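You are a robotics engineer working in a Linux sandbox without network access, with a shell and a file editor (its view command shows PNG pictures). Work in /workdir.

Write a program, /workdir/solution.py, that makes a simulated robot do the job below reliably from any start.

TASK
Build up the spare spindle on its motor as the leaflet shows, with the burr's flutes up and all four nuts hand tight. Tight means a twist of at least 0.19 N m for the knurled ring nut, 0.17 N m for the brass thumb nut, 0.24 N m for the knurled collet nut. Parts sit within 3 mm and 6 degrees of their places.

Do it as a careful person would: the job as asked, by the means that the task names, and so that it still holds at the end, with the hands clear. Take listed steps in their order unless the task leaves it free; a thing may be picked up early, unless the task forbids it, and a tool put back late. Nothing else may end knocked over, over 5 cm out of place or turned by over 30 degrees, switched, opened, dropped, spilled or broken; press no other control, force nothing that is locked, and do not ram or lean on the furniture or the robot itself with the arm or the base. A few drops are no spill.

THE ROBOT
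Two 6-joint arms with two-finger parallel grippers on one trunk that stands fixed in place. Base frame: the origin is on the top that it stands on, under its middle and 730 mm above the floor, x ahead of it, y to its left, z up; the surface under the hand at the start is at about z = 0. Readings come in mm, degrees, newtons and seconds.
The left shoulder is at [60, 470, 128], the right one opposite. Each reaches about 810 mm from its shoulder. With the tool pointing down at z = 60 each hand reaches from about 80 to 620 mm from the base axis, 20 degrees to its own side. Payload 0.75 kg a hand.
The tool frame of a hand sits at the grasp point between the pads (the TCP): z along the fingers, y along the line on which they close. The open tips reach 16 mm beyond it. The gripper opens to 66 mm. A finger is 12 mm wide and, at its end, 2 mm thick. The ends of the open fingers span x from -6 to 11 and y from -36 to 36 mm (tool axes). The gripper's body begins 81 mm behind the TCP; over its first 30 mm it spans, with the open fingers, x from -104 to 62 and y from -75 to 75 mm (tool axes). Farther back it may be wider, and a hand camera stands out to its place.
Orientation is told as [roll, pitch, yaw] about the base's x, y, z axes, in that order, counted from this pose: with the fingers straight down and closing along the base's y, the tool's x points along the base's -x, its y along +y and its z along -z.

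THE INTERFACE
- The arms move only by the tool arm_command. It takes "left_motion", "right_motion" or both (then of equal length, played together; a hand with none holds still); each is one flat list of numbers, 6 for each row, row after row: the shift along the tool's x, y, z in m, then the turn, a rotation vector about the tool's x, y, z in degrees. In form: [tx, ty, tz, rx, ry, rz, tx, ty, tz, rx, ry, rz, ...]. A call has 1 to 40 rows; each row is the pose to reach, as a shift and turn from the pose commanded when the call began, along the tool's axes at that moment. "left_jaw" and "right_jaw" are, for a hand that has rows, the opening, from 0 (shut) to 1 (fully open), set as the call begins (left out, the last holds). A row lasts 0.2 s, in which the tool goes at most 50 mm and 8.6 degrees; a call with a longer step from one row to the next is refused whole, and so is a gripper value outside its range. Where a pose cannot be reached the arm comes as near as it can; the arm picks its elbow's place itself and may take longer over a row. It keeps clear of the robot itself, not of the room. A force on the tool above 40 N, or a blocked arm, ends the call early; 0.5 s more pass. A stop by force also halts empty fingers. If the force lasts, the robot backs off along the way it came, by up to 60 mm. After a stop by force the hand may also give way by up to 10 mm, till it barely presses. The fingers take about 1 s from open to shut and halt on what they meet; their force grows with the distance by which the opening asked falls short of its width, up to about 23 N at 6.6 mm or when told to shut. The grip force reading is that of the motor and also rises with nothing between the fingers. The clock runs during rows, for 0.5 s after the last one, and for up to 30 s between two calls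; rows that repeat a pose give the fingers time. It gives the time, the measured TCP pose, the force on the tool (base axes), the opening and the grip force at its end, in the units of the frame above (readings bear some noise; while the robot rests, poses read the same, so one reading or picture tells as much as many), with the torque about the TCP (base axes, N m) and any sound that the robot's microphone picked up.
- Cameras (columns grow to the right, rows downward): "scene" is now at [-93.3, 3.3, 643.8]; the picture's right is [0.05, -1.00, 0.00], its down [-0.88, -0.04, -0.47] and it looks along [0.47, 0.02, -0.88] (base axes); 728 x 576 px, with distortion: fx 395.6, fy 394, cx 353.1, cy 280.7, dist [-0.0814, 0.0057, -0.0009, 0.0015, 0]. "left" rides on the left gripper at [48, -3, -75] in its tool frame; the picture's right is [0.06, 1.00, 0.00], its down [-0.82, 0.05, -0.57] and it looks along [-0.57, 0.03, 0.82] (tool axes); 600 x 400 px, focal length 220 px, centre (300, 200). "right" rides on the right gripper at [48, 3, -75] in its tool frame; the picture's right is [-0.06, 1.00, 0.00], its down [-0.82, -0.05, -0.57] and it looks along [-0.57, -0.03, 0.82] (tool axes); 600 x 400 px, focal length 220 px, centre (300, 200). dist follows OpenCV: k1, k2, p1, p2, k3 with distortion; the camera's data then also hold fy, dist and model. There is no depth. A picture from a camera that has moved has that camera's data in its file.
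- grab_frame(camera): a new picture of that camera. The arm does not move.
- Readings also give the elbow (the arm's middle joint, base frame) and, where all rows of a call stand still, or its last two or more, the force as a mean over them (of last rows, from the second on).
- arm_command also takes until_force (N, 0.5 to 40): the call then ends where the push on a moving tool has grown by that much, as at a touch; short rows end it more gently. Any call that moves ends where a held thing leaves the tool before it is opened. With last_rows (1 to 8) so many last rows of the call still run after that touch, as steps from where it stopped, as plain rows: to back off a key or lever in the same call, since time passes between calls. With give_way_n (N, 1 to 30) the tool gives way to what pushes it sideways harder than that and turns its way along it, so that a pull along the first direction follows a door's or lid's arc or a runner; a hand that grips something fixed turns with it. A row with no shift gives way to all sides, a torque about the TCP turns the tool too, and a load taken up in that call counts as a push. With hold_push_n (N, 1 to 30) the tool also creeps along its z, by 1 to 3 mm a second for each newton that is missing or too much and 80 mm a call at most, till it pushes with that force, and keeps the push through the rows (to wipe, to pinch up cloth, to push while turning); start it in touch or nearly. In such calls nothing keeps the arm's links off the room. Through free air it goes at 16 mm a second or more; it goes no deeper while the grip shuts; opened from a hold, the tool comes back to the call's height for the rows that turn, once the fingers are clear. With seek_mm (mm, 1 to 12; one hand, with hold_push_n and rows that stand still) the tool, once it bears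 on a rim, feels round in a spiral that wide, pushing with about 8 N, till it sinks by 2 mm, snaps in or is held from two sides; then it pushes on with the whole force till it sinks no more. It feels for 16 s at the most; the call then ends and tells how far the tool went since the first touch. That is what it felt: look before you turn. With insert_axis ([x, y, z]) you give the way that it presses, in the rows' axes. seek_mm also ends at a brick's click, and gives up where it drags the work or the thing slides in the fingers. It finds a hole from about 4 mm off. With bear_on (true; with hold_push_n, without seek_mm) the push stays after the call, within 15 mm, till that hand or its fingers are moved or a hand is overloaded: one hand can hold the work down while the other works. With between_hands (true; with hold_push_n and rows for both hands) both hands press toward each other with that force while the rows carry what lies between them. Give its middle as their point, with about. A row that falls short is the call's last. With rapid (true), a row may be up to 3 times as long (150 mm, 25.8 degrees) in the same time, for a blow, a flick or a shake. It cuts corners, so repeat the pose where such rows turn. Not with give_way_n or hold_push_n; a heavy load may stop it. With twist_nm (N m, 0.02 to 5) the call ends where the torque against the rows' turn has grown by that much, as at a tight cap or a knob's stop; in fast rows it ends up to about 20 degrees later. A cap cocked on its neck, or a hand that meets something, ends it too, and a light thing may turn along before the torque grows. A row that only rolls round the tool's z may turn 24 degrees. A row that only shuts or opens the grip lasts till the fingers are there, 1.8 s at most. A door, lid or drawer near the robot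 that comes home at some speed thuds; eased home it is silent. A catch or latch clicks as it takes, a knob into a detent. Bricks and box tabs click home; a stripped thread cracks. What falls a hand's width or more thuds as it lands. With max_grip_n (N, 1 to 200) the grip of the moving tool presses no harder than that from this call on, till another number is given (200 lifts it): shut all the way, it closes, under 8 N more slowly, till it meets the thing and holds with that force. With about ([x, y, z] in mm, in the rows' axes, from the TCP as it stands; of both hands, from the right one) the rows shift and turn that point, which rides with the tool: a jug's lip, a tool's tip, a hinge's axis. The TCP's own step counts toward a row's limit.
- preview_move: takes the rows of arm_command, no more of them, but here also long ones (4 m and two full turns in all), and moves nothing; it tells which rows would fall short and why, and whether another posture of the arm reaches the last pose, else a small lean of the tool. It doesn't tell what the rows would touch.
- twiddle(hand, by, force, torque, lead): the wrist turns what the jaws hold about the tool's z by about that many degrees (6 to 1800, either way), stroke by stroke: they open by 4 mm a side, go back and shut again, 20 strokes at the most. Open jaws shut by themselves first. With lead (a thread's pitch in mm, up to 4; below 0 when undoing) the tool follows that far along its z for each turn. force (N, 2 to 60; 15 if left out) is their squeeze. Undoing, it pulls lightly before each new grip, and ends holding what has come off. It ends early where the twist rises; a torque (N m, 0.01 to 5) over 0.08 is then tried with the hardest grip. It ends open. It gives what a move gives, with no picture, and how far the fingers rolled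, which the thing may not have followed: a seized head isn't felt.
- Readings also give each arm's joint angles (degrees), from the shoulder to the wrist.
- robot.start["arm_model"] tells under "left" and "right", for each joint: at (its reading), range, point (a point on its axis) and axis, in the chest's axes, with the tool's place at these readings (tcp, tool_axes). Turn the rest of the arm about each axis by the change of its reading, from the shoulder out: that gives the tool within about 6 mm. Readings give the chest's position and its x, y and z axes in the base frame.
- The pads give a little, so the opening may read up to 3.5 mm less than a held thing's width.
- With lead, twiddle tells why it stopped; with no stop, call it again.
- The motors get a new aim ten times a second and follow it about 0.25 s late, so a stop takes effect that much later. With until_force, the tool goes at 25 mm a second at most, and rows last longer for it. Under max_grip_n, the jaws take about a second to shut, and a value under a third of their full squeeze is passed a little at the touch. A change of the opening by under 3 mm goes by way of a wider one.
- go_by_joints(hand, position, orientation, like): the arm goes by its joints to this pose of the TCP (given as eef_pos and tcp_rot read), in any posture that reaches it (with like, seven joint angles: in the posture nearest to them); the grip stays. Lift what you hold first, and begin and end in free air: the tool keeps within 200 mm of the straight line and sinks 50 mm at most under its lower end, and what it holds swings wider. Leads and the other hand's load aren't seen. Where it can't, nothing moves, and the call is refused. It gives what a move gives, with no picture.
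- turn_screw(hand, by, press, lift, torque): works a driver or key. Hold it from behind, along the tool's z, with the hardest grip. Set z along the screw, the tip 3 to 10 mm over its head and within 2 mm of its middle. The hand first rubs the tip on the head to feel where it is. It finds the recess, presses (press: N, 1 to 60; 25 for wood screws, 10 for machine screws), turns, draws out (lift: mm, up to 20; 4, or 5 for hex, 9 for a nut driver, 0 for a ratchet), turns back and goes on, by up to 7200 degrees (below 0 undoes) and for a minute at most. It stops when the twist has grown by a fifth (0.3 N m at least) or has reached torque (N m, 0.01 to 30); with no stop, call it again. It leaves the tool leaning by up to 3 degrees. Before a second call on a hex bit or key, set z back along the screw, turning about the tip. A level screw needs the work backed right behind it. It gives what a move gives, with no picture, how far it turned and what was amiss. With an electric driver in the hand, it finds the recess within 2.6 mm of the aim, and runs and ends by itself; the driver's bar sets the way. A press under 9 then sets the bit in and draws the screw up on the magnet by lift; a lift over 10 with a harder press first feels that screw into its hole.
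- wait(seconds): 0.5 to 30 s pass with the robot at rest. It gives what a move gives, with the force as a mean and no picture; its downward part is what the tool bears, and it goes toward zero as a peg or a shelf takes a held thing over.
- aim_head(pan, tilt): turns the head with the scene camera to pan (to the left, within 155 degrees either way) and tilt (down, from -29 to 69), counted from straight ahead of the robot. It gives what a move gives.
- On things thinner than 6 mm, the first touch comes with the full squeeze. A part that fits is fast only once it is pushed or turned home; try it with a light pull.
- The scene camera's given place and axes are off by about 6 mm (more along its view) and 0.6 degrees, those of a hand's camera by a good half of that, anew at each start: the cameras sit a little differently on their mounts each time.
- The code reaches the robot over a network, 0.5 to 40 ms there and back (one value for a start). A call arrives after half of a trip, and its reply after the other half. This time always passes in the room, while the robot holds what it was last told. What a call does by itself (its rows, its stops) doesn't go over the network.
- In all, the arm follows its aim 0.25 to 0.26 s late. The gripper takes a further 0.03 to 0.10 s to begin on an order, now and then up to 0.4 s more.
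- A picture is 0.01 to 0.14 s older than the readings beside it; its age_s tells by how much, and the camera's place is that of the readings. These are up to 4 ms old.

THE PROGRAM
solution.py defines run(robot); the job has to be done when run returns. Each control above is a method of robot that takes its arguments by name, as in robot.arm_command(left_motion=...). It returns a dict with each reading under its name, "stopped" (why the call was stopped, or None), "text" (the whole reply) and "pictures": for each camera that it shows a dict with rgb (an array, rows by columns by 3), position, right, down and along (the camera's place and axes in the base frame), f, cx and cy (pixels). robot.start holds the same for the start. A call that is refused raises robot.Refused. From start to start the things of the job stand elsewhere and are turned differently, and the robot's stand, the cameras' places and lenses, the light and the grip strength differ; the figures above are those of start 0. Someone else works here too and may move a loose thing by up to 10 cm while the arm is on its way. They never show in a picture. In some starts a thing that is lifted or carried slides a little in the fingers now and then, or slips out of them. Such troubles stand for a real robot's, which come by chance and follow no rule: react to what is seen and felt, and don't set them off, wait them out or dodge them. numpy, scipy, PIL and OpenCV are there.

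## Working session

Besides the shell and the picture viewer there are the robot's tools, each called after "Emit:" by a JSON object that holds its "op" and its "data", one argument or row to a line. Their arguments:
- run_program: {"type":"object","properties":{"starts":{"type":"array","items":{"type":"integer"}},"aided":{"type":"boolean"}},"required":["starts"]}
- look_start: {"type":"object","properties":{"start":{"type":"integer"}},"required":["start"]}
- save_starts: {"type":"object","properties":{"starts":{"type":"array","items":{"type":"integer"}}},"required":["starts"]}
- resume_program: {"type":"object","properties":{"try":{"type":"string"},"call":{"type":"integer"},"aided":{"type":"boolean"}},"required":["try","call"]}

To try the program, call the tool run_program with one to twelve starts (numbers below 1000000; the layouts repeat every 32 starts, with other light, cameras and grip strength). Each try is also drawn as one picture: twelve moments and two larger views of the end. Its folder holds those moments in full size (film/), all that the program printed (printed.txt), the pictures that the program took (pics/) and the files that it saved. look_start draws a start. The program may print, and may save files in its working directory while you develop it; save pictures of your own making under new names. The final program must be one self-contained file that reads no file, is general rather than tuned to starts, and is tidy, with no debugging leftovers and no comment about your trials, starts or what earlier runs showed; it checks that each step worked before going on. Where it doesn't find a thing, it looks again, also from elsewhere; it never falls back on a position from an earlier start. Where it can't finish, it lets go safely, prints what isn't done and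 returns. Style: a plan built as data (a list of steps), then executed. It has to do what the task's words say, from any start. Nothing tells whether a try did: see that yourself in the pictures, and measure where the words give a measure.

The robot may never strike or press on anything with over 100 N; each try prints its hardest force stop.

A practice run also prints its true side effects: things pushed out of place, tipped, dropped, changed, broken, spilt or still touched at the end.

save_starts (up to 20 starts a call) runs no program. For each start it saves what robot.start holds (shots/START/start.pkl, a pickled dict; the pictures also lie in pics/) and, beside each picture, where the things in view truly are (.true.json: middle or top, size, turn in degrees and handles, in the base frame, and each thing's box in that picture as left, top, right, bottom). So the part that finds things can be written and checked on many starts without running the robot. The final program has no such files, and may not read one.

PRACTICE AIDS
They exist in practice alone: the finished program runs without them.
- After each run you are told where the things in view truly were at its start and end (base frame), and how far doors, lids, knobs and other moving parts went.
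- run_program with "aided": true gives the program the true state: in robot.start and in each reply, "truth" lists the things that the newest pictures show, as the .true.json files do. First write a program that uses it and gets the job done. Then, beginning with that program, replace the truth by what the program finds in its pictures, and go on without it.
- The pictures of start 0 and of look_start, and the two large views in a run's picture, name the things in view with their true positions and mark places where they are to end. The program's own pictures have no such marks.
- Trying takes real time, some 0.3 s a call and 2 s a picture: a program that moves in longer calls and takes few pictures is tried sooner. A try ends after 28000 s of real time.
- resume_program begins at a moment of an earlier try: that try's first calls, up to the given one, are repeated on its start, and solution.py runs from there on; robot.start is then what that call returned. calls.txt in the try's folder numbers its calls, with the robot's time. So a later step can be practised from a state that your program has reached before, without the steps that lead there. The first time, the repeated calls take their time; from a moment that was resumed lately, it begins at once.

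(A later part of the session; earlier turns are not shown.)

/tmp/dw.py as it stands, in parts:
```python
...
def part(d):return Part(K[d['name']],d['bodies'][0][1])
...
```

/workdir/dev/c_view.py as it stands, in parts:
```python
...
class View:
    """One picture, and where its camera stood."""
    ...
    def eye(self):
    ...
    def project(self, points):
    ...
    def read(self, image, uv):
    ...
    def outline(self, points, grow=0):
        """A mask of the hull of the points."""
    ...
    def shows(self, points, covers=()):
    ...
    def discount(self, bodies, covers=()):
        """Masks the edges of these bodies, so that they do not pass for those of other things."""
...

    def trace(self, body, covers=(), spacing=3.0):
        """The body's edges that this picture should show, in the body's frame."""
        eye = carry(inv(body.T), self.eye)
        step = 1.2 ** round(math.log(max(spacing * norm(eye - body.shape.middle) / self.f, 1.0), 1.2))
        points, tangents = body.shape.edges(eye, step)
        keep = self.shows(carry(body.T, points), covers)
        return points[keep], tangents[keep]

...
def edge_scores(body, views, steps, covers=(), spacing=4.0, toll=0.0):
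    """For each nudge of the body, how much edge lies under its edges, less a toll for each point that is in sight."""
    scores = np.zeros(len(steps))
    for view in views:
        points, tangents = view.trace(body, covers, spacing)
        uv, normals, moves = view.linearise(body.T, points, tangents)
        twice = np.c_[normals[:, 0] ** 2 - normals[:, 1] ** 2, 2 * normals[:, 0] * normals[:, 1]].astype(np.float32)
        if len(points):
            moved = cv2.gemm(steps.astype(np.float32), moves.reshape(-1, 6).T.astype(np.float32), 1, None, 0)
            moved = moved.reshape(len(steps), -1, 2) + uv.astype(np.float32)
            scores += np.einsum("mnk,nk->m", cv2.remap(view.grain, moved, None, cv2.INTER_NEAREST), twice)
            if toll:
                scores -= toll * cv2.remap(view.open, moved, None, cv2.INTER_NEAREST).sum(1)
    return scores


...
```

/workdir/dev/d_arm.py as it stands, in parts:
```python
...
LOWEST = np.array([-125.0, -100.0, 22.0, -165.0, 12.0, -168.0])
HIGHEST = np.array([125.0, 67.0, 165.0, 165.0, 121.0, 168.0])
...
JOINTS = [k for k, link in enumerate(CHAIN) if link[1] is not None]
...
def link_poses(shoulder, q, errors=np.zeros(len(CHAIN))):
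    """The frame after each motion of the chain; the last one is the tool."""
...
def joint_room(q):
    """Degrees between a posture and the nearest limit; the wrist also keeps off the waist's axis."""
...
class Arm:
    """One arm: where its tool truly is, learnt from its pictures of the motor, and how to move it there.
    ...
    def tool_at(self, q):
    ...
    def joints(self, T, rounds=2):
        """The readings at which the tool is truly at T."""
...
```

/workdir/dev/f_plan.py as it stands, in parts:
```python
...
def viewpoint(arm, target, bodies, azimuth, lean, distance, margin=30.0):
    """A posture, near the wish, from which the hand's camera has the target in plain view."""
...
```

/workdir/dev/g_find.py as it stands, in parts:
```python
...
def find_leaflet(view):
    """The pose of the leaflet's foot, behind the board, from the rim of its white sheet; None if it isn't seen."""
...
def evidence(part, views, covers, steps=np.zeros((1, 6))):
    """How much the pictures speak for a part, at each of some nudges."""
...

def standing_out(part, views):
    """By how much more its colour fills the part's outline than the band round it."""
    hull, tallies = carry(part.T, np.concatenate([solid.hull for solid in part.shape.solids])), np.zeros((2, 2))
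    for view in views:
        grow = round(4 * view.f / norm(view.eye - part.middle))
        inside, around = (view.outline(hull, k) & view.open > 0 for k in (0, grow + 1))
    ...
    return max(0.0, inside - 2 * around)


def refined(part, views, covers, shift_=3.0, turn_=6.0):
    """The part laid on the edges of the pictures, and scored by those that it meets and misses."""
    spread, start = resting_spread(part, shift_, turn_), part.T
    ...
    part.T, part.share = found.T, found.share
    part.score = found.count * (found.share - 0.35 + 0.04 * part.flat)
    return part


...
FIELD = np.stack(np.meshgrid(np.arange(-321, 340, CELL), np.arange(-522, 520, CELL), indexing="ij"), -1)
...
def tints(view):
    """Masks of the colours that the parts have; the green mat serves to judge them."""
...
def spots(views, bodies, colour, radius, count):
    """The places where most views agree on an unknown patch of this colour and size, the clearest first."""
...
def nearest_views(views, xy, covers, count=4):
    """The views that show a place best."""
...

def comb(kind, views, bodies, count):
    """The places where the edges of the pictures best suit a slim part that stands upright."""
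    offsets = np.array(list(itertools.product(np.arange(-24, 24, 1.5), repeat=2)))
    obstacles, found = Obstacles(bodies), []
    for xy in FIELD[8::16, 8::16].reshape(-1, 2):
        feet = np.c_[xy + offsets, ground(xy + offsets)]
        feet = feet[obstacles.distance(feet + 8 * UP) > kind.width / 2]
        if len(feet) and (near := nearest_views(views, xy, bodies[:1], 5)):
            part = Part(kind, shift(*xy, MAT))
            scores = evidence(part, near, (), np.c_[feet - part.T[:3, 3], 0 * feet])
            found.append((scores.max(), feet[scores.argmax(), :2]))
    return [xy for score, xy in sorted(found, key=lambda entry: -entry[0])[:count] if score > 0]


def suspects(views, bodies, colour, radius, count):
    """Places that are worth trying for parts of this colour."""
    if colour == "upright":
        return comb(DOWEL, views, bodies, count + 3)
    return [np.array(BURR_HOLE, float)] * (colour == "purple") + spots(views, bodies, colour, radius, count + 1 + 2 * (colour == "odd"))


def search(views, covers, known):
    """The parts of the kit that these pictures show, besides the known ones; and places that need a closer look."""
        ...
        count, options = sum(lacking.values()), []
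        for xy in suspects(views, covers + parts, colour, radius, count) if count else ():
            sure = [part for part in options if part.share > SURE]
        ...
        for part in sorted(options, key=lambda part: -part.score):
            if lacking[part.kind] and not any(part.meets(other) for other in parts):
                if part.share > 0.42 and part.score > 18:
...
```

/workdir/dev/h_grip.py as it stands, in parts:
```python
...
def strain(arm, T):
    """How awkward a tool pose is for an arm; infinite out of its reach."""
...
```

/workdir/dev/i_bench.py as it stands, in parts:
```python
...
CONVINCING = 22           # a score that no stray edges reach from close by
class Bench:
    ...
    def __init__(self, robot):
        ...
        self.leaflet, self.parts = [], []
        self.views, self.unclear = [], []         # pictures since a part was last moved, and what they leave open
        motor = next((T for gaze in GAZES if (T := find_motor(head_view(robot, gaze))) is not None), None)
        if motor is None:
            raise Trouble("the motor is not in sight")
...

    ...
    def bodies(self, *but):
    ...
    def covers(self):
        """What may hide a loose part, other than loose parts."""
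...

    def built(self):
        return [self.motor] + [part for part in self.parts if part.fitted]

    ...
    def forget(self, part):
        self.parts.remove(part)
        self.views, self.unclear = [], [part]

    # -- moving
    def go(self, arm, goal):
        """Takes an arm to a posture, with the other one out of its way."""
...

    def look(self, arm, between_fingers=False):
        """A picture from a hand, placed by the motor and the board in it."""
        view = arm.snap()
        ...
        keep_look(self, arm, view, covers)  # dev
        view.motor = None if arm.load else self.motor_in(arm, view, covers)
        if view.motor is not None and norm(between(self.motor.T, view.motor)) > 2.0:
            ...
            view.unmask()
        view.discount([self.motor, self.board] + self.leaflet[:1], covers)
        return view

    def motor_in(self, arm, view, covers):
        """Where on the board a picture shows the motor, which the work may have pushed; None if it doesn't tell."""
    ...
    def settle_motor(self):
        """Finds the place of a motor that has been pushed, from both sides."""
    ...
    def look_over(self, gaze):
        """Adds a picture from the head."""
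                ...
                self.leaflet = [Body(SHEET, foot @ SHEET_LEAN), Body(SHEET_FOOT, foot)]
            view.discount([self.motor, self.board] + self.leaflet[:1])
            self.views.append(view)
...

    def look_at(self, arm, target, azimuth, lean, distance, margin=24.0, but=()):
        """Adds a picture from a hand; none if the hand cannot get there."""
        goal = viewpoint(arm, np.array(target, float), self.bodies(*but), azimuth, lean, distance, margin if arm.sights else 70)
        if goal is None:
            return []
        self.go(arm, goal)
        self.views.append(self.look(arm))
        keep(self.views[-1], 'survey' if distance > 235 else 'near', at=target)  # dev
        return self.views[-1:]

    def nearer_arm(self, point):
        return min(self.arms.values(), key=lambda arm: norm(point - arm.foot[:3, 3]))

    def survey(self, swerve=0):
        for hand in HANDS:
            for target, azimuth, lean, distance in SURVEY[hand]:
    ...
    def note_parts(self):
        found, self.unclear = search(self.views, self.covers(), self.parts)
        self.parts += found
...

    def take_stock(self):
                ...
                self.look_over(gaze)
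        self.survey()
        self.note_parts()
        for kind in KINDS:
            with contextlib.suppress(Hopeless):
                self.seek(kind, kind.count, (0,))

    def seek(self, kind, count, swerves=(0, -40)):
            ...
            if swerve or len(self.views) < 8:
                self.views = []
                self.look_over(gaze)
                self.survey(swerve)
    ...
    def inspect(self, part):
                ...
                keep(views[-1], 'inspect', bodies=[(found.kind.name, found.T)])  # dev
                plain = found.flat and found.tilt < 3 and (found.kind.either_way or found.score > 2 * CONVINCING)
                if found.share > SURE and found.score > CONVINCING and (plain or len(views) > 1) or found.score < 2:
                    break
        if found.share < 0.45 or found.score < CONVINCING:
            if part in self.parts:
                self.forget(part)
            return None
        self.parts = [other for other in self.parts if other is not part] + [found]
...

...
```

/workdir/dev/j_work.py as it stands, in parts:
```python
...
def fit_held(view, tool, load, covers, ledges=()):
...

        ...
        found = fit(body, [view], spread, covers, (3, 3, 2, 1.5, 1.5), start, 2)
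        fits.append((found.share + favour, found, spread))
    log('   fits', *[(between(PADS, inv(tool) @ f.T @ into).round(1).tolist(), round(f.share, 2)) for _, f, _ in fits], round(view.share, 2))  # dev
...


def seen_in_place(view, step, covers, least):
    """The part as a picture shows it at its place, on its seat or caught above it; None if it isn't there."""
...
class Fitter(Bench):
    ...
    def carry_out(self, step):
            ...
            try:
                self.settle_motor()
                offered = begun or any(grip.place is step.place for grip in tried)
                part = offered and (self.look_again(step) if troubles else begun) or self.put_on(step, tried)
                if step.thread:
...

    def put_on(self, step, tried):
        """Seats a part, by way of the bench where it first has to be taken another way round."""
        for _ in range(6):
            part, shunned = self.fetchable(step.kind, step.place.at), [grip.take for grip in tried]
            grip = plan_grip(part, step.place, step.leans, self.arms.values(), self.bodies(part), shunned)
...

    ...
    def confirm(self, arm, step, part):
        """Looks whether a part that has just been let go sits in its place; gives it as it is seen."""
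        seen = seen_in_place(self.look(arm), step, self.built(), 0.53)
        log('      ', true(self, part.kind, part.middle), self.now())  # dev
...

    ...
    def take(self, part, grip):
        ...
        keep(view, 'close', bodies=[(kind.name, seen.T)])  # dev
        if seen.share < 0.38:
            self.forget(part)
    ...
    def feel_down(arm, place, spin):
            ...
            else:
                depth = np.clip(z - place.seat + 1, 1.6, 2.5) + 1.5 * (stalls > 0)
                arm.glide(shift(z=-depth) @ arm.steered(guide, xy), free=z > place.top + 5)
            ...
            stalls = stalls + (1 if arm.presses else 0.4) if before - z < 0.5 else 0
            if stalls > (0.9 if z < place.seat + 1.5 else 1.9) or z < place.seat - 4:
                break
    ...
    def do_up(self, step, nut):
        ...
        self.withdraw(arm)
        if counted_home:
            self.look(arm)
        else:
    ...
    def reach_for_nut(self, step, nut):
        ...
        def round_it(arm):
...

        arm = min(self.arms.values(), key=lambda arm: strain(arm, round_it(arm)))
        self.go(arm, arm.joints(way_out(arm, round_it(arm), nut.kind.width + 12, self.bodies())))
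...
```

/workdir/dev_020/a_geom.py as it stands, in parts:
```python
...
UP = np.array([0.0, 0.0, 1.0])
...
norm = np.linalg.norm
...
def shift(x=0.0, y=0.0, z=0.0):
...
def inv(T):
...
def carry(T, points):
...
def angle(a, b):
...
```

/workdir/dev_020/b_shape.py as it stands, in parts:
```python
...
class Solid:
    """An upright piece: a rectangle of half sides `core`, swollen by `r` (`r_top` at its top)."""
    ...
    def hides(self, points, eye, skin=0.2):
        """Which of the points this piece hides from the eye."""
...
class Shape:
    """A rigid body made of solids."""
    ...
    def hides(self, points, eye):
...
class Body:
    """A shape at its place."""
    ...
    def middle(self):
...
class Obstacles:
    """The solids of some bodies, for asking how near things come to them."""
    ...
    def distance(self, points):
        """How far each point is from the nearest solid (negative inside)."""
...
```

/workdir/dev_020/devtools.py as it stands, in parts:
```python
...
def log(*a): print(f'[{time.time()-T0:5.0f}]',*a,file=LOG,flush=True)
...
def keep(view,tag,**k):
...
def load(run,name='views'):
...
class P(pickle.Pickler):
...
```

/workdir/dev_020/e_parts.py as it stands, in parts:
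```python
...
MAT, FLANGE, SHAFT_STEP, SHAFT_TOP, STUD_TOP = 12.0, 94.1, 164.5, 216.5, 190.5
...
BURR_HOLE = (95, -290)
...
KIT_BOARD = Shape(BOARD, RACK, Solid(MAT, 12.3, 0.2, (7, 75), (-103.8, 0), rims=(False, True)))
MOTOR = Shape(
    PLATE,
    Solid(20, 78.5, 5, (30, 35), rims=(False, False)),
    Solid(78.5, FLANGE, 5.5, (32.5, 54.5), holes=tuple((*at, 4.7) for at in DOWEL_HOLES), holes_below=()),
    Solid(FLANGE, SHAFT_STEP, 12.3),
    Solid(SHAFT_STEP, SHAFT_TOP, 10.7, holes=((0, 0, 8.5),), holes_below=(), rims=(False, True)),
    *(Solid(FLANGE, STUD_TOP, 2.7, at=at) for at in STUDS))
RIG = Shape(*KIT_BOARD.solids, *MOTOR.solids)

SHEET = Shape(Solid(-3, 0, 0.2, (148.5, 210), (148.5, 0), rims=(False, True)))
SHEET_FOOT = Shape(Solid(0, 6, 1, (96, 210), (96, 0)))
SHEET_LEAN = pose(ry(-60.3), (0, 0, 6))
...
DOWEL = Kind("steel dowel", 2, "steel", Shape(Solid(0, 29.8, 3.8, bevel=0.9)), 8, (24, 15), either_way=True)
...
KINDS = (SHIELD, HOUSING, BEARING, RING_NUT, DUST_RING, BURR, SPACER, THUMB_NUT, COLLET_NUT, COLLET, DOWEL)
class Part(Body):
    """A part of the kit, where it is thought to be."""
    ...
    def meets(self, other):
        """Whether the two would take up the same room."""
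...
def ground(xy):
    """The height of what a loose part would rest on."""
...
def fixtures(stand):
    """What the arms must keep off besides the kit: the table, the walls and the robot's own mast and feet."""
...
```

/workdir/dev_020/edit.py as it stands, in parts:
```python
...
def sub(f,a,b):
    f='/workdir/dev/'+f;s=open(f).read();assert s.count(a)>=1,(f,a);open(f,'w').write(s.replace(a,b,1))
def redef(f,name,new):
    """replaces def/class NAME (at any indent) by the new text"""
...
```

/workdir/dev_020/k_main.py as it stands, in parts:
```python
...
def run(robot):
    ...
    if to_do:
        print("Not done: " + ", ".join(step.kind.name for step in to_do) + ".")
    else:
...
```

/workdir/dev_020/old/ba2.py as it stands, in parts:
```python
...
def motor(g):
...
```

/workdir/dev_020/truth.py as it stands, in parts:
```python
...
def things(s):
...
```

View /tmp/m.png

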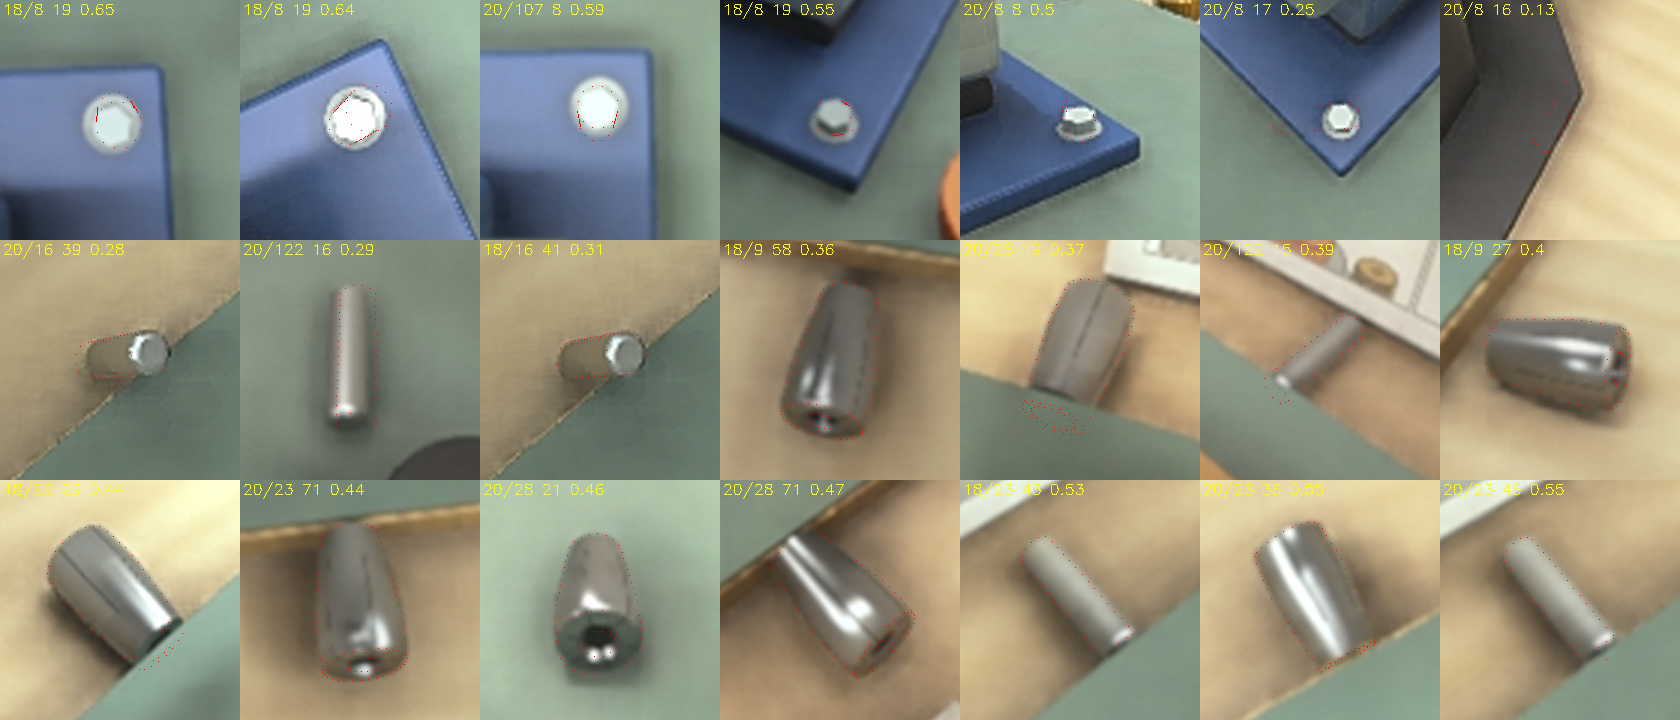

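```bash
cd /workdir/dev; cat > /tmp/e3.py <<'E'
import sys;sys.path.insert(0,'/workdir/dev')
from edit import *
redef('g_find.py','standing_out','''
def standing_out(part, view):
    """By how much more its colour fills the part's outline than the band round it."""
    hull = carry(part.T, np.concatenate([solid.hull for solid in part.shape.solids]))
    inside, around = (view.outline(hull, grow) & view.open > 0 for grow in (0, 1 + round(4 * view.f / norm(view.eye - part.middle))))
    inside, around = (tints(view)[part.kind.colour][area].sum() / (area.sum() + 20) for area in (inside, around & ~inside))
    return max(0.0, inside - 2 * around)
''')
sub('g_find.py','''    """The part laid on the edges of the pictures, and scored by those that it meets and misses."""''','''    """The part laid on the edges of the pictures, and scored by those that it meets and misses, and by its colour."""''')
sub('g_find.py','''    part.score = found.count * (found.share - 0.35 + 0.04 * part.flat)
''','''    colours = [standing_out(part, view) for view in views if view.shows(part.middle[None], covers)[0]]
    part.score = found.count * (found.share - 0.35 + 0.04 * part.flat) + 10 * len(colours) * min(colours, default=0)
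''')
sub('g_find.py','''def suspects(views, bodies, colour, radius, count):
    """Places that are worth trying for parts of this colour."""
    if colour == "upright":
        return comb(DOWEL, views, bodies, count + 3)
    return [np.array(BURR_HOLE, float)] * (colour == "purple") + spots(views, bodies, colour, radius, count + 1 + 2 * (colour == "odd"))
''','''def suspects(views, bodies, colour, radius, count, vain):
    """Places that are worth trying for parts of this colour, other than those that were tried in vain."""
    count += 3 if colour in ("odd", "upright") else 1
    if colour == "upright":
        places = comb(DOWEL, views, bodies, count + len(vain))
    else:
        places = spots(views, bodies, colour, radius, count + len(vain))
    places = [xy for xy in places if all(norm(xy - other) > 12 for other in vain)]
    return [np.array(BURR_HOLE, float)] * (colour == "purple") + places[:count]
''')
sub('g_find.py','''def search(views, covers, known):''','''def search(views, covers, known, phantoms=()):''')
sub('g_find.py','''        for xy in suspects(views, covers + parts, colour, radius, count) if count else ():''','''        vain = [part.middle[:2] for part in phantoms if part.kind in kinds]
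        for xy in suspects(views, covers + parts, colour, radius, count, vain) if count else ():''')
sub('g_find.py','''            if lacking[part.kind] and not any(part.meets(other) for other in parts):''','''            if lacking[part.kind] and not any(part.meets(other) for other in parts) and all(
                    norm(part.middle[:2] - xy) > 12 for xy in vain):''')
# bench
sub('i_bench.py','''        self.views, self.unclear = [], []         # pictures since a part was last moved, and what they leave open
''','''        self.views, self.unclear = [], []         # pictures since a part was last moved, and what they leave open
        self.phantoms = []                        # what seemed to be parts, but was none from close by
''')
sub('i_bench.py','''        self.views, self.unclear = [], [part]
''','''        self.views, self.unclear, self.phantoms = [], [part], []
''')
sub('i_bench.py','''    def look(self, arm, between_fingers=False):
        """A picture from a hand, placed by the motor and the board in it."""''','''    def look(self, arm, between_fingers=False, at_motor=False):
        """A picture from a hand, placed by the motor and the board in it."""''')
sub('i_bench.py','''view.motor = None if arm.load else self.motor_in(arm, view, covers)''','''view.motor = self.motor_in(arm, view, covers) if at_motor else None''')
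redef('i_bench.py','look_at','''
    def look_at(self, arm, target, azimuth, lean, distance, margin=24.0, but=()):
        """Adds a picture from a hand; none if the hand cannot get there."""
        goal = viewpoint(arm, np.array(target, float), self.bodies(*but), azimuth, lean, distance, margin if arm.sights else 70)
        if goal is None:
            return []
        try:
            self.go(arm, goal)
        except Trouble as trouble:
            log('  NO VIEW', trouble)  # dev
            return []
        self.views.append(self.look(arm, at_motor=target[2] > 60 and norm(target[:2]) < 60))
        keep(self.views[-1], 'survey' if distance > 235 else 'near', at=target)  # dev
        return self.views[-1:]
''')
sub('i_bench.py','search(self.views, self.covers(), self.parts)','search(self.views, self.covers(), self.parts, self.phantoms)')
sub('i_bench.py','''        self.survey()
        self.note_parts()
        for kind in KINDS:
            with contextlib.suppress(Hopeless):''','''        self.survey()
        self.fixtures = fixtures(np.mean([arm.foot @ inv(arm.shoulder) for arm in self.arms.values()], 0))
        self.note_parts()
        for kind in KINDS:
            with contextlib.suppress(Trouble):''')
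sub('i_bench.py','''                self.views = []
                self.look_over(gaze)''','''                self.views, self.phantoms = [], []
                self.look_over(gaze)''')
sub('i_bench.py','''                plain = found.flat and found.tilt < 3 and (found.kind.either_way or found.score > 2 * CONVINCING)''','''                plain = found.flat and found.tilt < 3 and found.score > 2 * CONVINCING''')
sub('i_bench.py','''        if found.share < 0.45 or found.score < CONVINCING:
            if part in self.parts:
                self.forget(part)
            return None''','''        if found.share < 0.4 or found.score < CONVINCING:
            if part in self.parts:
                self.forget(part)
            self.phantoms.append(part)
            return None''')
# work
sub('j_work.py','''        fits.append((found.share + favour, found, spread))''','''        fits.append((found.share + favour - 0.006 * pivot, found, spread))''')
sub('j_work.py','seen_in_place(self.look(arm), step','seen_in_place(self.look(arm, at_motor=True), step')
sub('j_work.py','''        if counted_home:
            self.look(arm)''','''        if counted_home:
            self.look(arm, at_motor=True)''')
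sub('j_work.py','if seen.share < 0.38:','if seen.share < (0.38 if kind.width > 10 else 0.3):')
sub('j_work.py','''            if stalls > (0.9 if z < place.seat + 1.5 else 1.9) or z < place.seat - 4:''','''            in_mouth = any(0.9 < ledge - z < 3.5 for ledge in place.ledges) and arm.load.kind.width < 10
            if stalls > (0.9 if z < place.seat + 1.5 else 3.9 if in_mouth else 1.9) or z < place.seat - 4:''')
sub('k_main.py','''", ".join(step.kind.name for step in to_do)''','''", ".join(dict.fromkeys(step.kind.name for step in to_do))''')
E
python /tmp/e3.py; grep -n "self.look(" j_work.py i_bench.py; sed -n 1,225p h_grip.py
```

```text
j_work.py:151:        seen = seen_in_place(self.look(arm, at_motor=True), step, self.built(), 0.53)
j_work.py:202:        view = self.look(arm)
j_work.py:241:        view = self.look(arm, between_fingers=load.kind.round)
j_work.py:338:            self.look(arm, at_motor=True)
j_work.py:354:        self.look(arm)
i_bench.py:145:        self.views.append(self.look(arm, at_motor=target[2] > 60 and norm(target[:2]) < 60))
from g_find import *

# ---------------------------------------------------------------- choosing a grip

BACK_OFF = 50.0           # from where the open hand looks at what it is about to take
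LIFT = 26.0
SPARES = (14.0, 7.0)      # by which the jaws open wider than a part: as a rule, and in a tight spot
REACHES = (6, 4.5, 3, 1.5, 0, -1.5, -3)
FLIP = pose(ry(180))


def pinch(spin, lean, height, reach):
    """The tool's pose in a part's frame; the fingertips reach so far past the part's axis."""
    return facing(spin, lean, (0, 0, height)) @ shift(-min(2.0, abs(lean) / 10), 0, reach - TIP)


def opening_for(kind, spare=SPARES[0]):
    return min(JAW, kind.width + spare)


def strain(arm, T):
    """How awkward a tool pose is for an arm; infinite out of its reach."""
    q = arm.rough_joints(T)
    room = joint_room(q)
    if room < 3:
        return np.inf
    return (max(0, 42 - q[2]) / 7 + max(0, q[2] - 140) / 8 + max(0, 35 - q[4]) / 8 + max(0, 12 - room) / 8
            + abs(q[3]) / 45 + abs(q[5]) / 200 + max(0, abs(q[5]) - 100) / 20)


@dataclass
class Place:
    """Where a part is to go, straight down from above. Heights are those of its foot."""
    at: tuple
    seat: float               # where it comes to rest
    ledges: tuple = ()        # where it may catch on its way, from the top down
    guide: float = 0.0        # the height on the part that has to be led best
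    turns: range = range(0, 360, 10)      # by which it may be turned about its axis
    stance: np.ndarray = field(default_factory=lambda: np.eye(3))
    cost: float = 0.0
    base: Body = None         # what the place is on, if that may be pushed about

    def pose(self, spin=0.0, height=None):
        """The pose of a part there, on its seat or at another height."""
        T = pose(self.stance @ rz(spin), (*self.at, self.seat if height is None else height))
        return self.base.T @ T if self.base else T

    @property
    def top(self):
        return max(self.ledges, default=self.seat)


@dataclass
class Grip:
    """A way to take a part and to bring it to a place."""
    arm: Arm
    take: np.ndarray          # the tool's pose as it takes the part
    opening: float
    hold: np.ndarray          # the part's pose in the tool's frame
    place: Place
    spin: float               # of the part at its place
    cost: float


def ways_to_put(arm, kind, hold, place):
    """The spins of a held part at a place that the arm can reach, each after its cost."""
    found = []
    for spin in place.turns:
        tool = place.pose(spin) @ inv(hold)
        if tool[2, 2] < 0 and (abs(tool[2, 1]) < 0.09 or not kind.round or place.stance[2, 2] > 0.7):
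            found.append((max(strain(arm, tool), 0.8 * strain(arm, shift(z=place.top - place.seat + 16) @ tool)), spin))
    return [entry for entry in found if entry[0] < np.inf]


def best_put(arm, kind, hold, places, obstacles):
    """For a part that is held so, the best (cost, place, spin); None if there is no room at any."""
    best, gaps = None, (kind.width, opening_for(kind))
    ways = [(cost + place.cost, place, spin) for place in places for cost, spin in ways_to_put(arm, kind, hold, place)]
    for cost, place, spin in sorted(ways, key=lambda entry: entry[0])[:60]:
        if best and cost > best[0]:
            break
        tool = place.pose(spin, place.seat + 0.5) @ inv(hold)
        tips, rest = hand_room(arm, tool, gaps, obstacles)
        if tips > 0.8 and rest > 3:
            cost += max(0, 2.5 - tips) + max(0, 10 - rest) / 2
            if best is None or cost < best[0]:
                cost += max(0, 3 - hand_room(arm, tool @ shift(z=-40), gaps[1:], obstacles)[1])
            if best is None or cost < best[0]:
                best = cost, place, spin
    return best


def pinches(part, arms, leans):
    """All pinches of a part that an arm can reach, as (cost, arm, the part's pose, spin, lean, height)."""
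    kind, found = part.kind, []
    for T in [part.T] + [part.T @ shift(z=kind.shape.high[2]) @ FLIP] * kind.either_way:
        up = T[2, :3]
        first = heading(up) if norm(up[:2]) > 0.05 else 0 if not kind.round else -heading(T[:3, 0])
        for spin, lean in itertools.product(first + np.arange(0, 360, 15), leans):
            R = T[:3, :3] @ facing(spin, lean)[:3, :3]
            if R[2, 2] > -0.35 or abs(R[2, 1]) > 0.45:
                continue
            for arm, (rank, height) in itertools.product(arms, enumerate(kind.heights)):
                tool = T @ pinch(spin, lean, height, 4)
                if (cost := strain(arm, tool)) < np.inf:
                    cost = (max(cost, strain(arm, tool @ shift(z=-BACK_OFF)) - 1, strain(arm, shift(z=LIFT) @ tool) - 1)
                            + leans[lean] + 0.4 * rank
                            + 8 * abs(R[2, 1]) + 3.4 * (1 + R[2, 2]))
                    found.append((cost, arm, T, spin, lean, height))
    return sorted((entry for entry in found if entry[0] < np.inf), key=lambda entry: entry[0])


def choose_grip(part, places, arms, bodies, leans, shunned=(), spare=SPARES[0]):
    """The best way to bring a part to one of the places in one go, or None. Tool poses that failed are shunned."""
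    kind, best, puts = part.kind, None, {}
    gaps, obstacles, itself = (kind.width, opening_for(kind, spare)), Obstacles(bodies), Obstacles([part])
    least = min((place.cost for place in places), default=None)
    for cost, arm, T, spin, lean, height in pinches(part, arms, leans) if places else ():
        if best and cost + least + 0.5 > best.cost:
            break
        for reach in REACHES:
            hold = inv(pinch(spin, lean, height, reach))
            take = T @ inv(hold)
            key = arm.hand, lean, height, reach, round(spin) * (not kind.round)
            if puts.get(key, True) is None:
                continue
            if min(itself.room(cloud, take, 3) for cloud in hand_clouds(kind.width + 6)) < 2.0:
                continue
            tips, rest = hand_room(arm, take, gaps, obstacles)
            if rest < 1.5 and reach == REACHES[0] and hand_room(arm, take @ shift(z=-9), gaps, obstacles)[1] < 3:
                break
            if tips < 1.0 or rest < 3 or min(hand_room(arm, take @ shift(z=-BACK_OFF), (JAW,), obstacles)) < 5:
                continue
            if min(min(hand_room(arm, take @ shift(z=-back), gaps[1:], obstacles)) for back in (12, 28)) < 1.0:
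                continue
            if key not in puts:
                puts[key] = best_put(arm, kind, inv(pinch(spin * (not kind.round), lean, height, reach)), places, obstacles)
            if puts[key]:
                total = cost + puts[key][0] + (REACHES[0] - reach) / 4 + max(0, 1.8 - tips) + max(0, 10 - rest) / 2
                total += sum(max(0, 6 - norm(between(take, other)) / 10) for other in shunned)
                if best is None or total < best.cost:
                    if arm.refuses(take):
                        break
                    best = Grip(arm, take, gaps[1], hold, puts[key][1], puts[key][2] - spin * kind.round, total)
                if tips > 1.8:
                    break
    return best


def free_spots(kind, arms, bodies, count):
    """Level spots with room for a part and a hand, first those that suit all of these arms."""
    obstacles, found, size = Obstacles(bodies), [], kind.shape.radius
    round_it = np.concatenate([r * level(np.arange(0, 360, 20)) for r in (0, size / 2, size + 10, size + 26)])
    spots_ = PLACES[30:-30:8, 50:-50:8].reshape(-1, 3)
    for part in (body for body in bodies if isinstance(body, Part)):
        spots_ = spots_[norm((spots_ - part.middle)[:, :2], axis=1) > size + part.shape.radius + 12]
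    for at in spots_:
        if at[2] <= MAT and downhill(at[:2], size + 8) is None and obstacles.distance(at + 7 * UP + round_it).min() > 6:
            strains = [min(strain(arm, facing(heading(at - arm.foot[:3, 3]), lean, at + 25 * UP)) + lean / 25
                           for lean in (0, 25)) for arm in arms]
            crowding = max(0, 110 - obstacles.distance(at + [115 * UP])[0]) / 12
            found.append((np.minimum(strains, 7).sum() + crowding + (at[2] < MAT), at[:2]))
    chosen = []
    for _, xy in sorted(found, key=lambda entry: entry[0]):
        if len(chosen) < count and all(norm(xy - other) > 70 for other in chosen):
            chosen.append(xy)
    return chosen


def standing_places(kind, arms, bodies):
    """Places for a part on its foot: some for both arms, and one that is handy for each."""
    spots_ = free_spots(kind, arms, bodies, 4) + [xy for arm in arms for xy in free_spots(kind, [arm], bodies, 1)]
    return [Place(tuple(xy), ground(xy[None])[0]) for xy in spots_]


def lying_places(kind, arms, bodies):
    """Places for a part on its side, with its top towards an arm, which can then stand it up."""
    places = []
    for arm in arms:
        for xy in free_spots(kind, [arm], bodies, 3):
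            azimuth = heading(arm.foot[:2, 3] - xy)
            T = rested(kind.shape, tipped(azimuth, kind.lying) @ rz(azimuth), xy)
            places.append(Place(tuple(T[:2, 3]), T[2, 3], turns=range(0, 360, 10 if kind.round else 180), stance=T[:3, :3]))
    return places


EASY_LEANS = {lean: (abs(lean - 20) / 30) ** 2 for lean in range(-20, 71, 10)}
WIDE_LEANS = EASY_LEANS | {lean: -lean / 15 for lean in range(-60, -29, 10)}
ALL_LEANS = {lean: abs(abs(lean) - 90) / 60 for lean in range(-150, 151, 10) if abs(lean) > 35}
DETOUR = 5.0              # the cost of putting a part down on the way


def cheapest(*grips):
    return min(filter(None, grips), key=lambda grip: grip.cost, default=None)


def plan_grip(part, place, leans, arms, bodies, shunned=()):
    """The next grip that gets a part to its place: straight there, or first to where it can be taken better."""
    kind = part.kind

    def direct(part, *more):
        return choose_grip(part, [place], arms, bodies, leans, *more)

    def standing_up(part, *more):
        return choose_grip(part, stops, arms, bodies, WIDE_LEANS, *more)

    def priced(places, *ways):
        """Those places from which the part can go on, with what that costs."""
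        for stop in places:
            onward = cheapest(*(way(Part(kind, stop.pose())) for way in ways))
            stop.cost = DETOUR + onward.cost if onward else np.inf
        return [stop for stop in places if stop.cost < np.inf]

    stops = sides = None
    for spare in SPARES:
        best = direct(part, shunned, spare)
        if not best or best.cost > 10:
            stops = stops or priced(standing_places(kind, arms, bodies), direct)
            best = cheapest(best, standing_up(part, shunned, spare))
        if part.T[2, 2] < 0.9 and (not best or best.cost > 14):
            sides = sides or priced(lying_places(kind, arms, bodies), direct, standing_up)
            best = cheapest(best, choose_grip(part, sides, arms, bodies, ALL_LEANS, shunned, spare))
        if best:
            return best
    return None
```

```bash
cd /workdir/dev; cat > /tmp/e4.py <<'E'
import sys;sys.path.insert(0,'/workdir/dev')
from edit import *
sub('i_bench.py','self.views, self.unclear, self.phantoms = [], [part], []','self.views, self.unclear = [], [part]')
sub('i_bench.py','self.views, self.phantoms = [], []','self.views, self.phantoms = [], [] if swerve else self.phantoms')
sub('j_work.py','''                self.settle_motor()
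''','')
sub('j_work.py','''        for _ in range(6):
            part, shunned''','''        self.settle_motor()
        for _ in range(6):
            part, shunned''')
sub('j_work.py','''        arm = min(self.arms.values(), key=lambda arm: strain(arm, round_it(arm)))''','''        self.settle_motor()
        arm = min(self.arms.values(), key=lambda arm: strain(arm, round_it(arm)))''')
sub('j_work.py','+ 1.5 * (stalls > 0)','+ 1.5 * math.ceil(stalls)')
E
python /tmp/e4.py; cat plantest.py; sed -i 's/a.root=v.d\[.root.\]/a.root=a.foot=v.d["root"]/' mreplay.py; cat > /tmp/t1.py <<'E'
import sys;sys.path.insert(0,'/workdir/dev');import os;os.chdir('/tmp')
from devtools import *
a=Arm.__new__(Arm);a.__dict__.update(pickle.load(open('/tmp/arms28.pkl','rb'))['left']);a.foot=link_poses(a.root,np.zeros(6),a.errors)[JOINTS[0]-1]
rng=np.random.default_rng(0)
for q in [np.array([-62.0,33.4,39.2,-.8,107.8,-129.4]),np.array([-62.0,40,24,-.8,117.8,-129.4])]+[rng.uniform(LOWEST,HIGHEST) for _ in range(6)]:
    T=a.tool_at(q)
    if joint_room(q)>0:print(q,[round(float(np.abs(a.joints(T,r)-q).max()),3) for r in range(4)])
# search replay
V=load('020_start8');fx=fixtures(shift(-290,-30));covers=[Body(MOTOR,np.eye(4)),Body(KIT_BOARD,np.eye(4))]+fx[1:]
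t=time.time();P,U=search(V[:11],covers,[]);print(time.time()-t,[(p.kind.name[-6:],p.middle.round().tolist(),round(p.tilt),round(p.share,2),round(p.score)) for p in P+U],len(P))
E
timeout 500 python /tmp/t1.py
```

```text
import os,sys;sys.path.insert(0,'/workdir/dev');os.chdir('/tmp')
from devtools import *
from truth import things
def fake(s):
    L,m=things(s);stand=shift(-m[0],-m[1]);arms=[]
    for h in HANDS:
        a=Arm.__new__(Arm);a.hand=h;a.root=stand@pose(p=SHOULDERS[h]);a.errors=np.zeros(len(DOUBT));a.drift=np.eye(4);a.gap=66;a.lens=LENSES[h];a.load=None;a.refuses=lambda T,a=a:norm((a.root-T)[:2,3])<150;a.q=RESTS[h];arms.append(a)
    f=f'/workdir/dev/layouts/{s}.pkl';K={k.name:k for k in KINDS}
    if not os.path.exists(f):
        st=pickle.load(open(f'/workdir/shots/{s}/start.pkl','rb'));p=st['pictures']['scene'];v=View(p,camera_of(p));v.camera=inv(find_motor(v))@v.camera
        foot=find_leaflet(v);P=[]
        for t in L:
            k=K.get(t['name']);xy=t['p'][:2]
            if not k:continue
            if t['tilt']<3 or t['tilt']>177:R=rz(t['yaw']+90)@ry(t['tilt'])
            elif t['tilt']<80:R=tipped(downhill(xy,k.shape.radius+5) or 0,t['tilt'])@rz(t['yaw']+90)
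            else:R=locate(k,[v],xy,3,[]).T[:3,:3];R=tipped(heading(R[:,2]),k.lying)@rz(heading(R[:,2]))
            T=rested(k.shape,R,xy) if k is not BURR else shift(*BURR_HOLE,MAT)
            if 3<t['tilt']<80:T[2,3]+=t['p'][2]-carry(T,k.shape.middle)[2]
            P.append((k.name,T))
        os.makedirs('/workdir/dev/layouts',exist_ok=True);pickle.dump((foot,P),open(f,'wb'))
    foot,P=pickle.load(open(f,'rb'))
    return stand,arms,[Part(K[n],T) for n,T in P],[Body(SHEET,foot@SHEET_LEAN),Body(SHEET_FOOT,foot)]
if __name__=='__main__':
  for s in map(int,sys.argv[1:]):
    stand,arms,P,LF=fake(s);t0=time.time();out=[]
    for st in PLAN:
        k=st.kind;C=[p for p in P if p.kind is k and not p.fitted]
        if not C:print('  missing',k.name);P.append(Part(k,st.place.pose()));P[-1].fitted=True;continue
        p=max(C,key=lambda p:p.middle[1]*np.sign(st.place.at[1]+.5));line=f'  {k.name:20}{p.middle[:2].round()} {round(p.tilt)}';n=0;worst=0
        for n in range(5):
            B=[Body(RIG,np.eye(4))]+fixtures(stand)+LF+[o for o in P if o is not p]
            g=plan_grip(p,st.place,st.leans,arms,B)
            if not g:line+=' NONE';worst=99;break
            z=g.hold[:3,2];worst=max(worst,g.cost)
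            line+=f" | {g.arm.hand[0]} c{g.cost:.1f} lean {np.degrees(np.arctan2(-z[0],-z[2])):.0f} world {angle(g.take[:3,2],-UP):.0f}"+('' if g.place is st.place else f" to {np.round(g.place.at)} {angle(g.place.stance[:,2],UP):.0f}")
            a=g.arm;a.load=None;a.gap=66;a.q=RESTS[a.hand];q1=a.joints(g.take@shift(z=-BACK_OFF))
            try:
                t1=time.time();route(a,q1,B+[p]);a.q=a.joints(shift(z=LIFT)@g.take);a.gap=k.width;a.load=Part(k,g.hold)
                route(a,a.joints(g.place.pose(g.spin,g.place.top+18)@inv(g.hold)),B)
                if time.time()-t1>4:line+=f' SLOWROUTE {time.time()-t1:.0f}';worst=max(worst,8)
            except Trouble as e:line+=' NOROUTE'+str(a.load is not None);worst=99
            a.load=None;a.gap=66
            p.T=g.place.pose(g.spin)
            if g.place is st.place:break
        if n or worst>7.5:print(s,line,flush=True)
        p.T=st.place.pose(0,st.thread and st.thread.home);p.fitted=True
    print('layout',s,stand[0,3],round(time.time()-t0),flush=True)
[ -62.    33.4   39.2   -0.8  107.8 -129.4] [0.286, 0.001, 0.0, 0.0]
[ -62.    40.    24.    -0.8  117.8 -129.4] [0.757, 0.005, 0.0, 0.0]
[  26.66   21.83   99.74  143.57  100.93 -167.08] [0.165, 0.0, 0.0, 0.0]
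[ 28.85 -35.93 164.6  158.68  86.72  50.55] [0.248, 0.0, 0.0, 0.0]
35.32183289527893 [('earing', [-202.0, 179.0, 6.0], 0, 0.77, 213), ('earing', [185.0, 315.0, 6.0], 0, 0.54, 141), ('ng nut', [170.0, 177.0, 6.0], 0, 0.44, 58), ('t ring', [-97.0, 59.0, 17.0], 0, 0.73, 56), ('g burr', [96.0, -290.0, 42.0], 1, 0.74, 32), ('mb nut', [139.0, -124.0, 19.0], 0, 0.85, 96), ('mb nut', [157.0, 23.0, 8.0], 0, 0.8, 87), ('spacer', [-44.0, 329.0, 21.0], 3, 0.74, 47), ('shield', [75.0, 165.0, 23.0], 0, 0.65, 309), ('et nut', [215.0, -214.0, 12.0], 180, 0.45, 33), ('collet', [201.0, -269.0, 14.0], 180, 0.56, 30), (' dowel', [200.0, -150.0, 4.0], 90, 0.7, 23), (' dowel', [122.0, 61.0, 27.0], 0, 0.82, 54), ('ousing', [233.0, -415.0, 29.0], 90, 0.39, 29), ('ousing', [261.0, -513.0, 29.0], 90, 0.4, 27), ('ousing', [207.0, -502.0, 29.0], 90, 0.38, 21), (' dowel', [215.0, -297.0, 15.0], 0, 0.49, 18), (' dowel', [215.0, -297.0, 15.0], 0, 0.49, 17), (' dowel', [206.0, -392.0, 4.0], 90, 0.46, 8)] 13
```

```bash
cd /workdir/dev; sed -i 's/a.root=stand@pose/a.root=a.foot=stand@pose/' plantest.py; cat truth.py; cat > findtest2.py <<'E'
import sys,os;sys.path.insert(0,os.environ.get('SRC','/workdir/dev'));os.chdir('/tmp')
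from devtools import *
from truth import things
K={k.name:k for k in KINDS}
def survey_views(run):
    V=[]
    with open(f'/workdir/runs/{run}/views.pkl','rb') as f:
        while len(V)<14:
            d=pickle.load(f)
            if d['tag'] not in('head','survey'):break
            v=View(dict(rgb=cv2.imdecode(d['rgb'],1),f=d['f'],cx=d['centre'][0]+.5,cy=d['centre'][1]+.5),d['camera']);v.open=cv2.imdecode(d['open'],0);v.tag=d['tag'];V.append(v)
    return V
for r in sys.argv[1:]:
    V=survey_views(r);T,m=things(int(r.split('start')[1])%32);L=find_leaflet([v for v in V if v.tag=='head'][-1])
    B=[Body(MOTOR,np.eye(4)),Body(KIT_BOARD,np.eye(4))]+fixtures(shift(-m[0],-m[1]))[1:]+[Body(SHEET,L@SHEET_LEAN),Body(SHEET_FOOT,L)]
    t=time.time();P,U=search(V,B,[]);out=f'{r} {time.time()-t:.0f}s {len(P)} minscore {min(p.score for p in P):.0f}'
    for t in T:
        if t['name'] not in K:continue
        k=K[t['name']];C=[p for p in P if p.kind is k and norm((p.middle-t['p'])[:2])<15]
        if not C:out+=f" | MISSED {k.name[-8:]} {t['p'].round()} {t['tilt']} unclear#{[i for i,u in enumerate([u for u in U if u.kind is k]) if norm((u.middle-t['p'])[:2])<15]}";continue
        p=C[0];P.remove(p);tilt=angle(p.T[:3,2],UP);tt=t['tilt']
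        if k.either_way:tilt,tt=min(tilt,180-tilt),min(tt,180-tt)
        if abs(tilt-tt)>15 or norm((p.middle-t['p'])[:2])>5:out+=f" | off {k.name[-8:]} {tt}->{tilt:.0f} {(p.middle-t['p']).round()}"
    for p in P:out+=f' | FALSE {p.kind.name[-8:]} {p.middle.round()} {p.tilt:.0f} {p.share:.2f} {p.score:.0f}'
    print(out,flush=True)
E
export OPENBLAS_NUM_THREADS=1; cd ../runs; A=$(ls -d 020_* 019_start{10,18,19,3,64} 018_start{0,14,2,27,29,4,9} 016_start{1,42}); echo $A | tr ' ' '\n' | timeout 570 xargs -P2 -n 13 python ../dev/findtest2.py
```

```text
import json,numpy as np
def things(s):
    seen={}
    for c in ['scene','left','right']:
        for t in json.load(open(f'/workdir/shots/{s%32}/pics/000_{c}.true.json'))['things']: seen[(t['name'],tuple(t['centre']))]=t
    L=list(seen.values());m=[t for t in L if t['name']=='spindle motor'][0]['centre']
    for t in L: t['p']=np.array(t['centre'])-(m[0],m[1],0)
    return [t for t in L if t['name'] not in('spindle motor','spindle kit board')],m
019_start64 33s 14 minscore 41
016_start1 37s 14 minscore 31
016_start42 24s 14 minscore 39
020_start101 44s 14 minscore 24 | off humb nut 0->18 [ 1. -0.  1.]
018_start0 24s 14 minscore 28
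020_start107 30s 14 minscore 38
018_start14 22s 14 minscore 33
020_start108 19s 14 minscore 27
018_start2 15s 14 minscore 42
020_start113 33s 14 minscore 39 | off humb nut 47->128 [-1. -1.  3.]
018_start27 36s 14 minscore 40
020_start117 29s 14 minscore 35 | off humb nut 90->73 [ 2. -1. -0.]
018_start29 35s 14 minscore 35
020_start120 31s 14 minscore 22 | MISSED el dowel [  73. -357.    4.] 90 unclear#[] | FALSE el dowel [ 50. -62.  31.] 32 0.74 22
018_start4 34s 13 minscore 29 | MISSED el dowel [  67. -236.   27.] 0 unclear#[0] | off humb nut 0->21 [-0.  1.  3.]
020_start122 31s 14 minscore 32
018_start9 27s 14 minscore 27 | off humb nut 90->180 [ 0. -0. -4.]
020_start16 28s 14 minscore 29
019_start10 26s 14 minscore 34
020_start20 34s 14 minscore 25
019_start18 30s 14 minscore 40
019_start19 32s 14 minscore 24
020_start23 37s 13 minscore 32 | MISSED el dowel [-105.   69.   27.] 0 unclear#[0]
019_start3 31s 14 minscore 35
020_start28 32s 14 minscore 19
020_start8 41s 13 minscore 32 | MISSED el dowel [-100.    4.   27.] 0 unclear#[]
```

```bash
cd /workdir/dev; cat > /tmp/e5.py <<'E'
import sys;sys.path.insert(0,'/workdir/dev')
from edit import *
sub('e_parts.py','''RIG = Shape(''','''BOLT_HEADS = Shape(*(Solid(20.2, 23, 5.5, at=at, lines=((23, 2.5),)) for at in itertools.product((-47.3, 47.3), (-57, 57))))
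RIG = Shape(''')
sub('i_bench.py','''        view.discount([self.motor, self.board] + self.leaflet[:1], covers)
''','''        view.discount(self.backdrop(), covers)
''')
sub('i_bench.py','''view.discount([self.motor, self.board] + self.leaflet[:1])''','''view.discount(self.backdrop())''')
sub('i_bench.py','''    def built(self):''','''    def backdrop(self):
        """What has edges that could pass for those of a part."""
        return [self.motor, self.board, Body(BOLT_HEADS, self.motor.T)] + self.leaflet[:1]

    def built(self):''')
E
python /tmp/e5.py; cat > /tmp/t2.py <<'E'
import sys;sys.path.insert(0,'/workdir/dev');sys.argv=sys.argv[:1]
from findtest2 import *
V=survey_views('020_start8');B=[Body(MOTOR,np.eye(4)),Body(KIT_BOARD,np.eye(4))]
c=FIELD[8::16,8::16].reshape(-1,2);xy=c[norm(c-(-100,4),axis=1).argmin()];print(xy)
for name,at in(('cell',xy),('true',np.array([-100,4.]))):
  near=nearest_views(V,at,B[:1],5);part=Part(DOWEL,shift(*at,MAT))
  print(name,[(V.index(v),len(v.trace(part,(),3)[0]),evidence(part,[v],(),np.r_[(-100,4)-at,0,0,0,0][None]).round(1)[0]) for v in near])
E
python /tmp/t2.py
```

```text
[-105.  -18.]
cell [(7, 16, np.float64(-0.7)), (10, 23, np.float64(-0.8)), (2, 10, np.float64(0.3)), (9, 17, np.float64(0.0)), (0, 8, np.float64(1.0))]
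true [(2, 13, np.float64(2.6)), (7, 14, np.float64(0.7)), (10, 19, np.float64(1.8)), (0, 14, np.float64(0.9))]
```

```bash
cd /workdir/dev; cat > /tmp/e6.py <<'E'
import sys;sys.path.insert(0,'/workdir/dev')
from edit import *
redef('c_view.py','shows','''
    def shows(self, points, covers=(), masked_too=False):
        uv = self.project(points)
        seen = ((uv > 0) & (uv < self.size)).all(1) if masked_too else self.read(self.open, uv) > 0
        for body in covers:
            if seen.any():
                seen[seen] = ~body.hides(points[seen], self.eye)
        return seen
''')
sub('c_view.py','def trace(self, body, covers=(), spacing=3.0):','def trace(self, body, covers=(), spacing=3.0, masked_too=False):')
sub('c_view.py','keep = self.shows(carry(body.T, points), covers)','keep = self.shows(carry(body.T, points), covers, masked_too)')
sub('c_view.py','''        points, tangents = view.trace(body, covers, spacing)
''','''        points, tangents = view.trace(body, covers, spacing, toll > 0)
''')
redef('g_find.py','comb','''
def comb(kind, views, bodies, count):
    """The places where the edges of the pictures best suit a slim part that stands upright."""
    offsets = np.array(list(itertools.product(np.arange(-12, 12, 1.5), repeat=2)))
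    obstacles, found = Obstacles(bodies), []
    for block in FIELD[8::16, 8::16].reshape(-1, 2):
        near = nearest_views(views, block, bodies[:1], 5)
        for xy in block + list(itertools.product((-12, 12), repeat=2)) if near else ():
            feet = np.c_[xy + offsets, ground(xy + offsets)]
            feet = feet[obstacles.distance(feet + 8 * UP) > kind.width / 2]
            if len(feet):
                scores = evidence(Part(kind, shift(*xy, MAT)), near, (), np.c_[feet - (*xy, MAT), 0 * feet])
                found.append((scores.max(), feet[scores.argmax(), :2]))
    chosen = []
    for score, xy in sorted(found, key=lambda entry: -entry[0]):
        if score > 0 and len(chosen) < count and all(norm(xy - other) > 12 for other in chosen):
            chosen.append(xy)
    return chosen
''')
sub('findtest2.py','''    t=time.time();P,U''','''    for v in V:v.discount([Body(BOLT_HEADS,np.eye(4))],B[:1])
    t=time.time();P,U''')
E
python /tmp/e6.py; export OPENBLAS_NUM_THREADS=1; cd ../runs; A=$(ls -d 020_start{8,23,120,107,108,122} 018_start{4,8} ); echo $A | tr ' ' '\n' | timeout 570 xargs -P2 -n 4 python ../dev/findtest2.py
```

```text
018_start4 35s 13 minscore 30 | MISSED el dowel [  67. -236.   27.] 0 unclear#[1] | off humb nut 0->22 [ 2.  1. -3.]
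020_start120 37s 13 minscore 32 | MISSED el dowel [  73. -357.    4.] 90 unclear#[0, 1]
020_start122 32s 14 minscore 28
018_start8 50s 14 minscore 20
020_start23 40s 13 minscore 32 | MISSED el dowel [-105.   69.   27.] 0 unclear#[0]
020_start107 36s 14 minscore 38 | off humb nut 0->22 [1. 1. 0.]
020_start108 31s 14 minscore 31
020_start8 49s 13 minscore 32 | MISSED el dowel [-100.    4.   27.] 0 unclear#[0]
```

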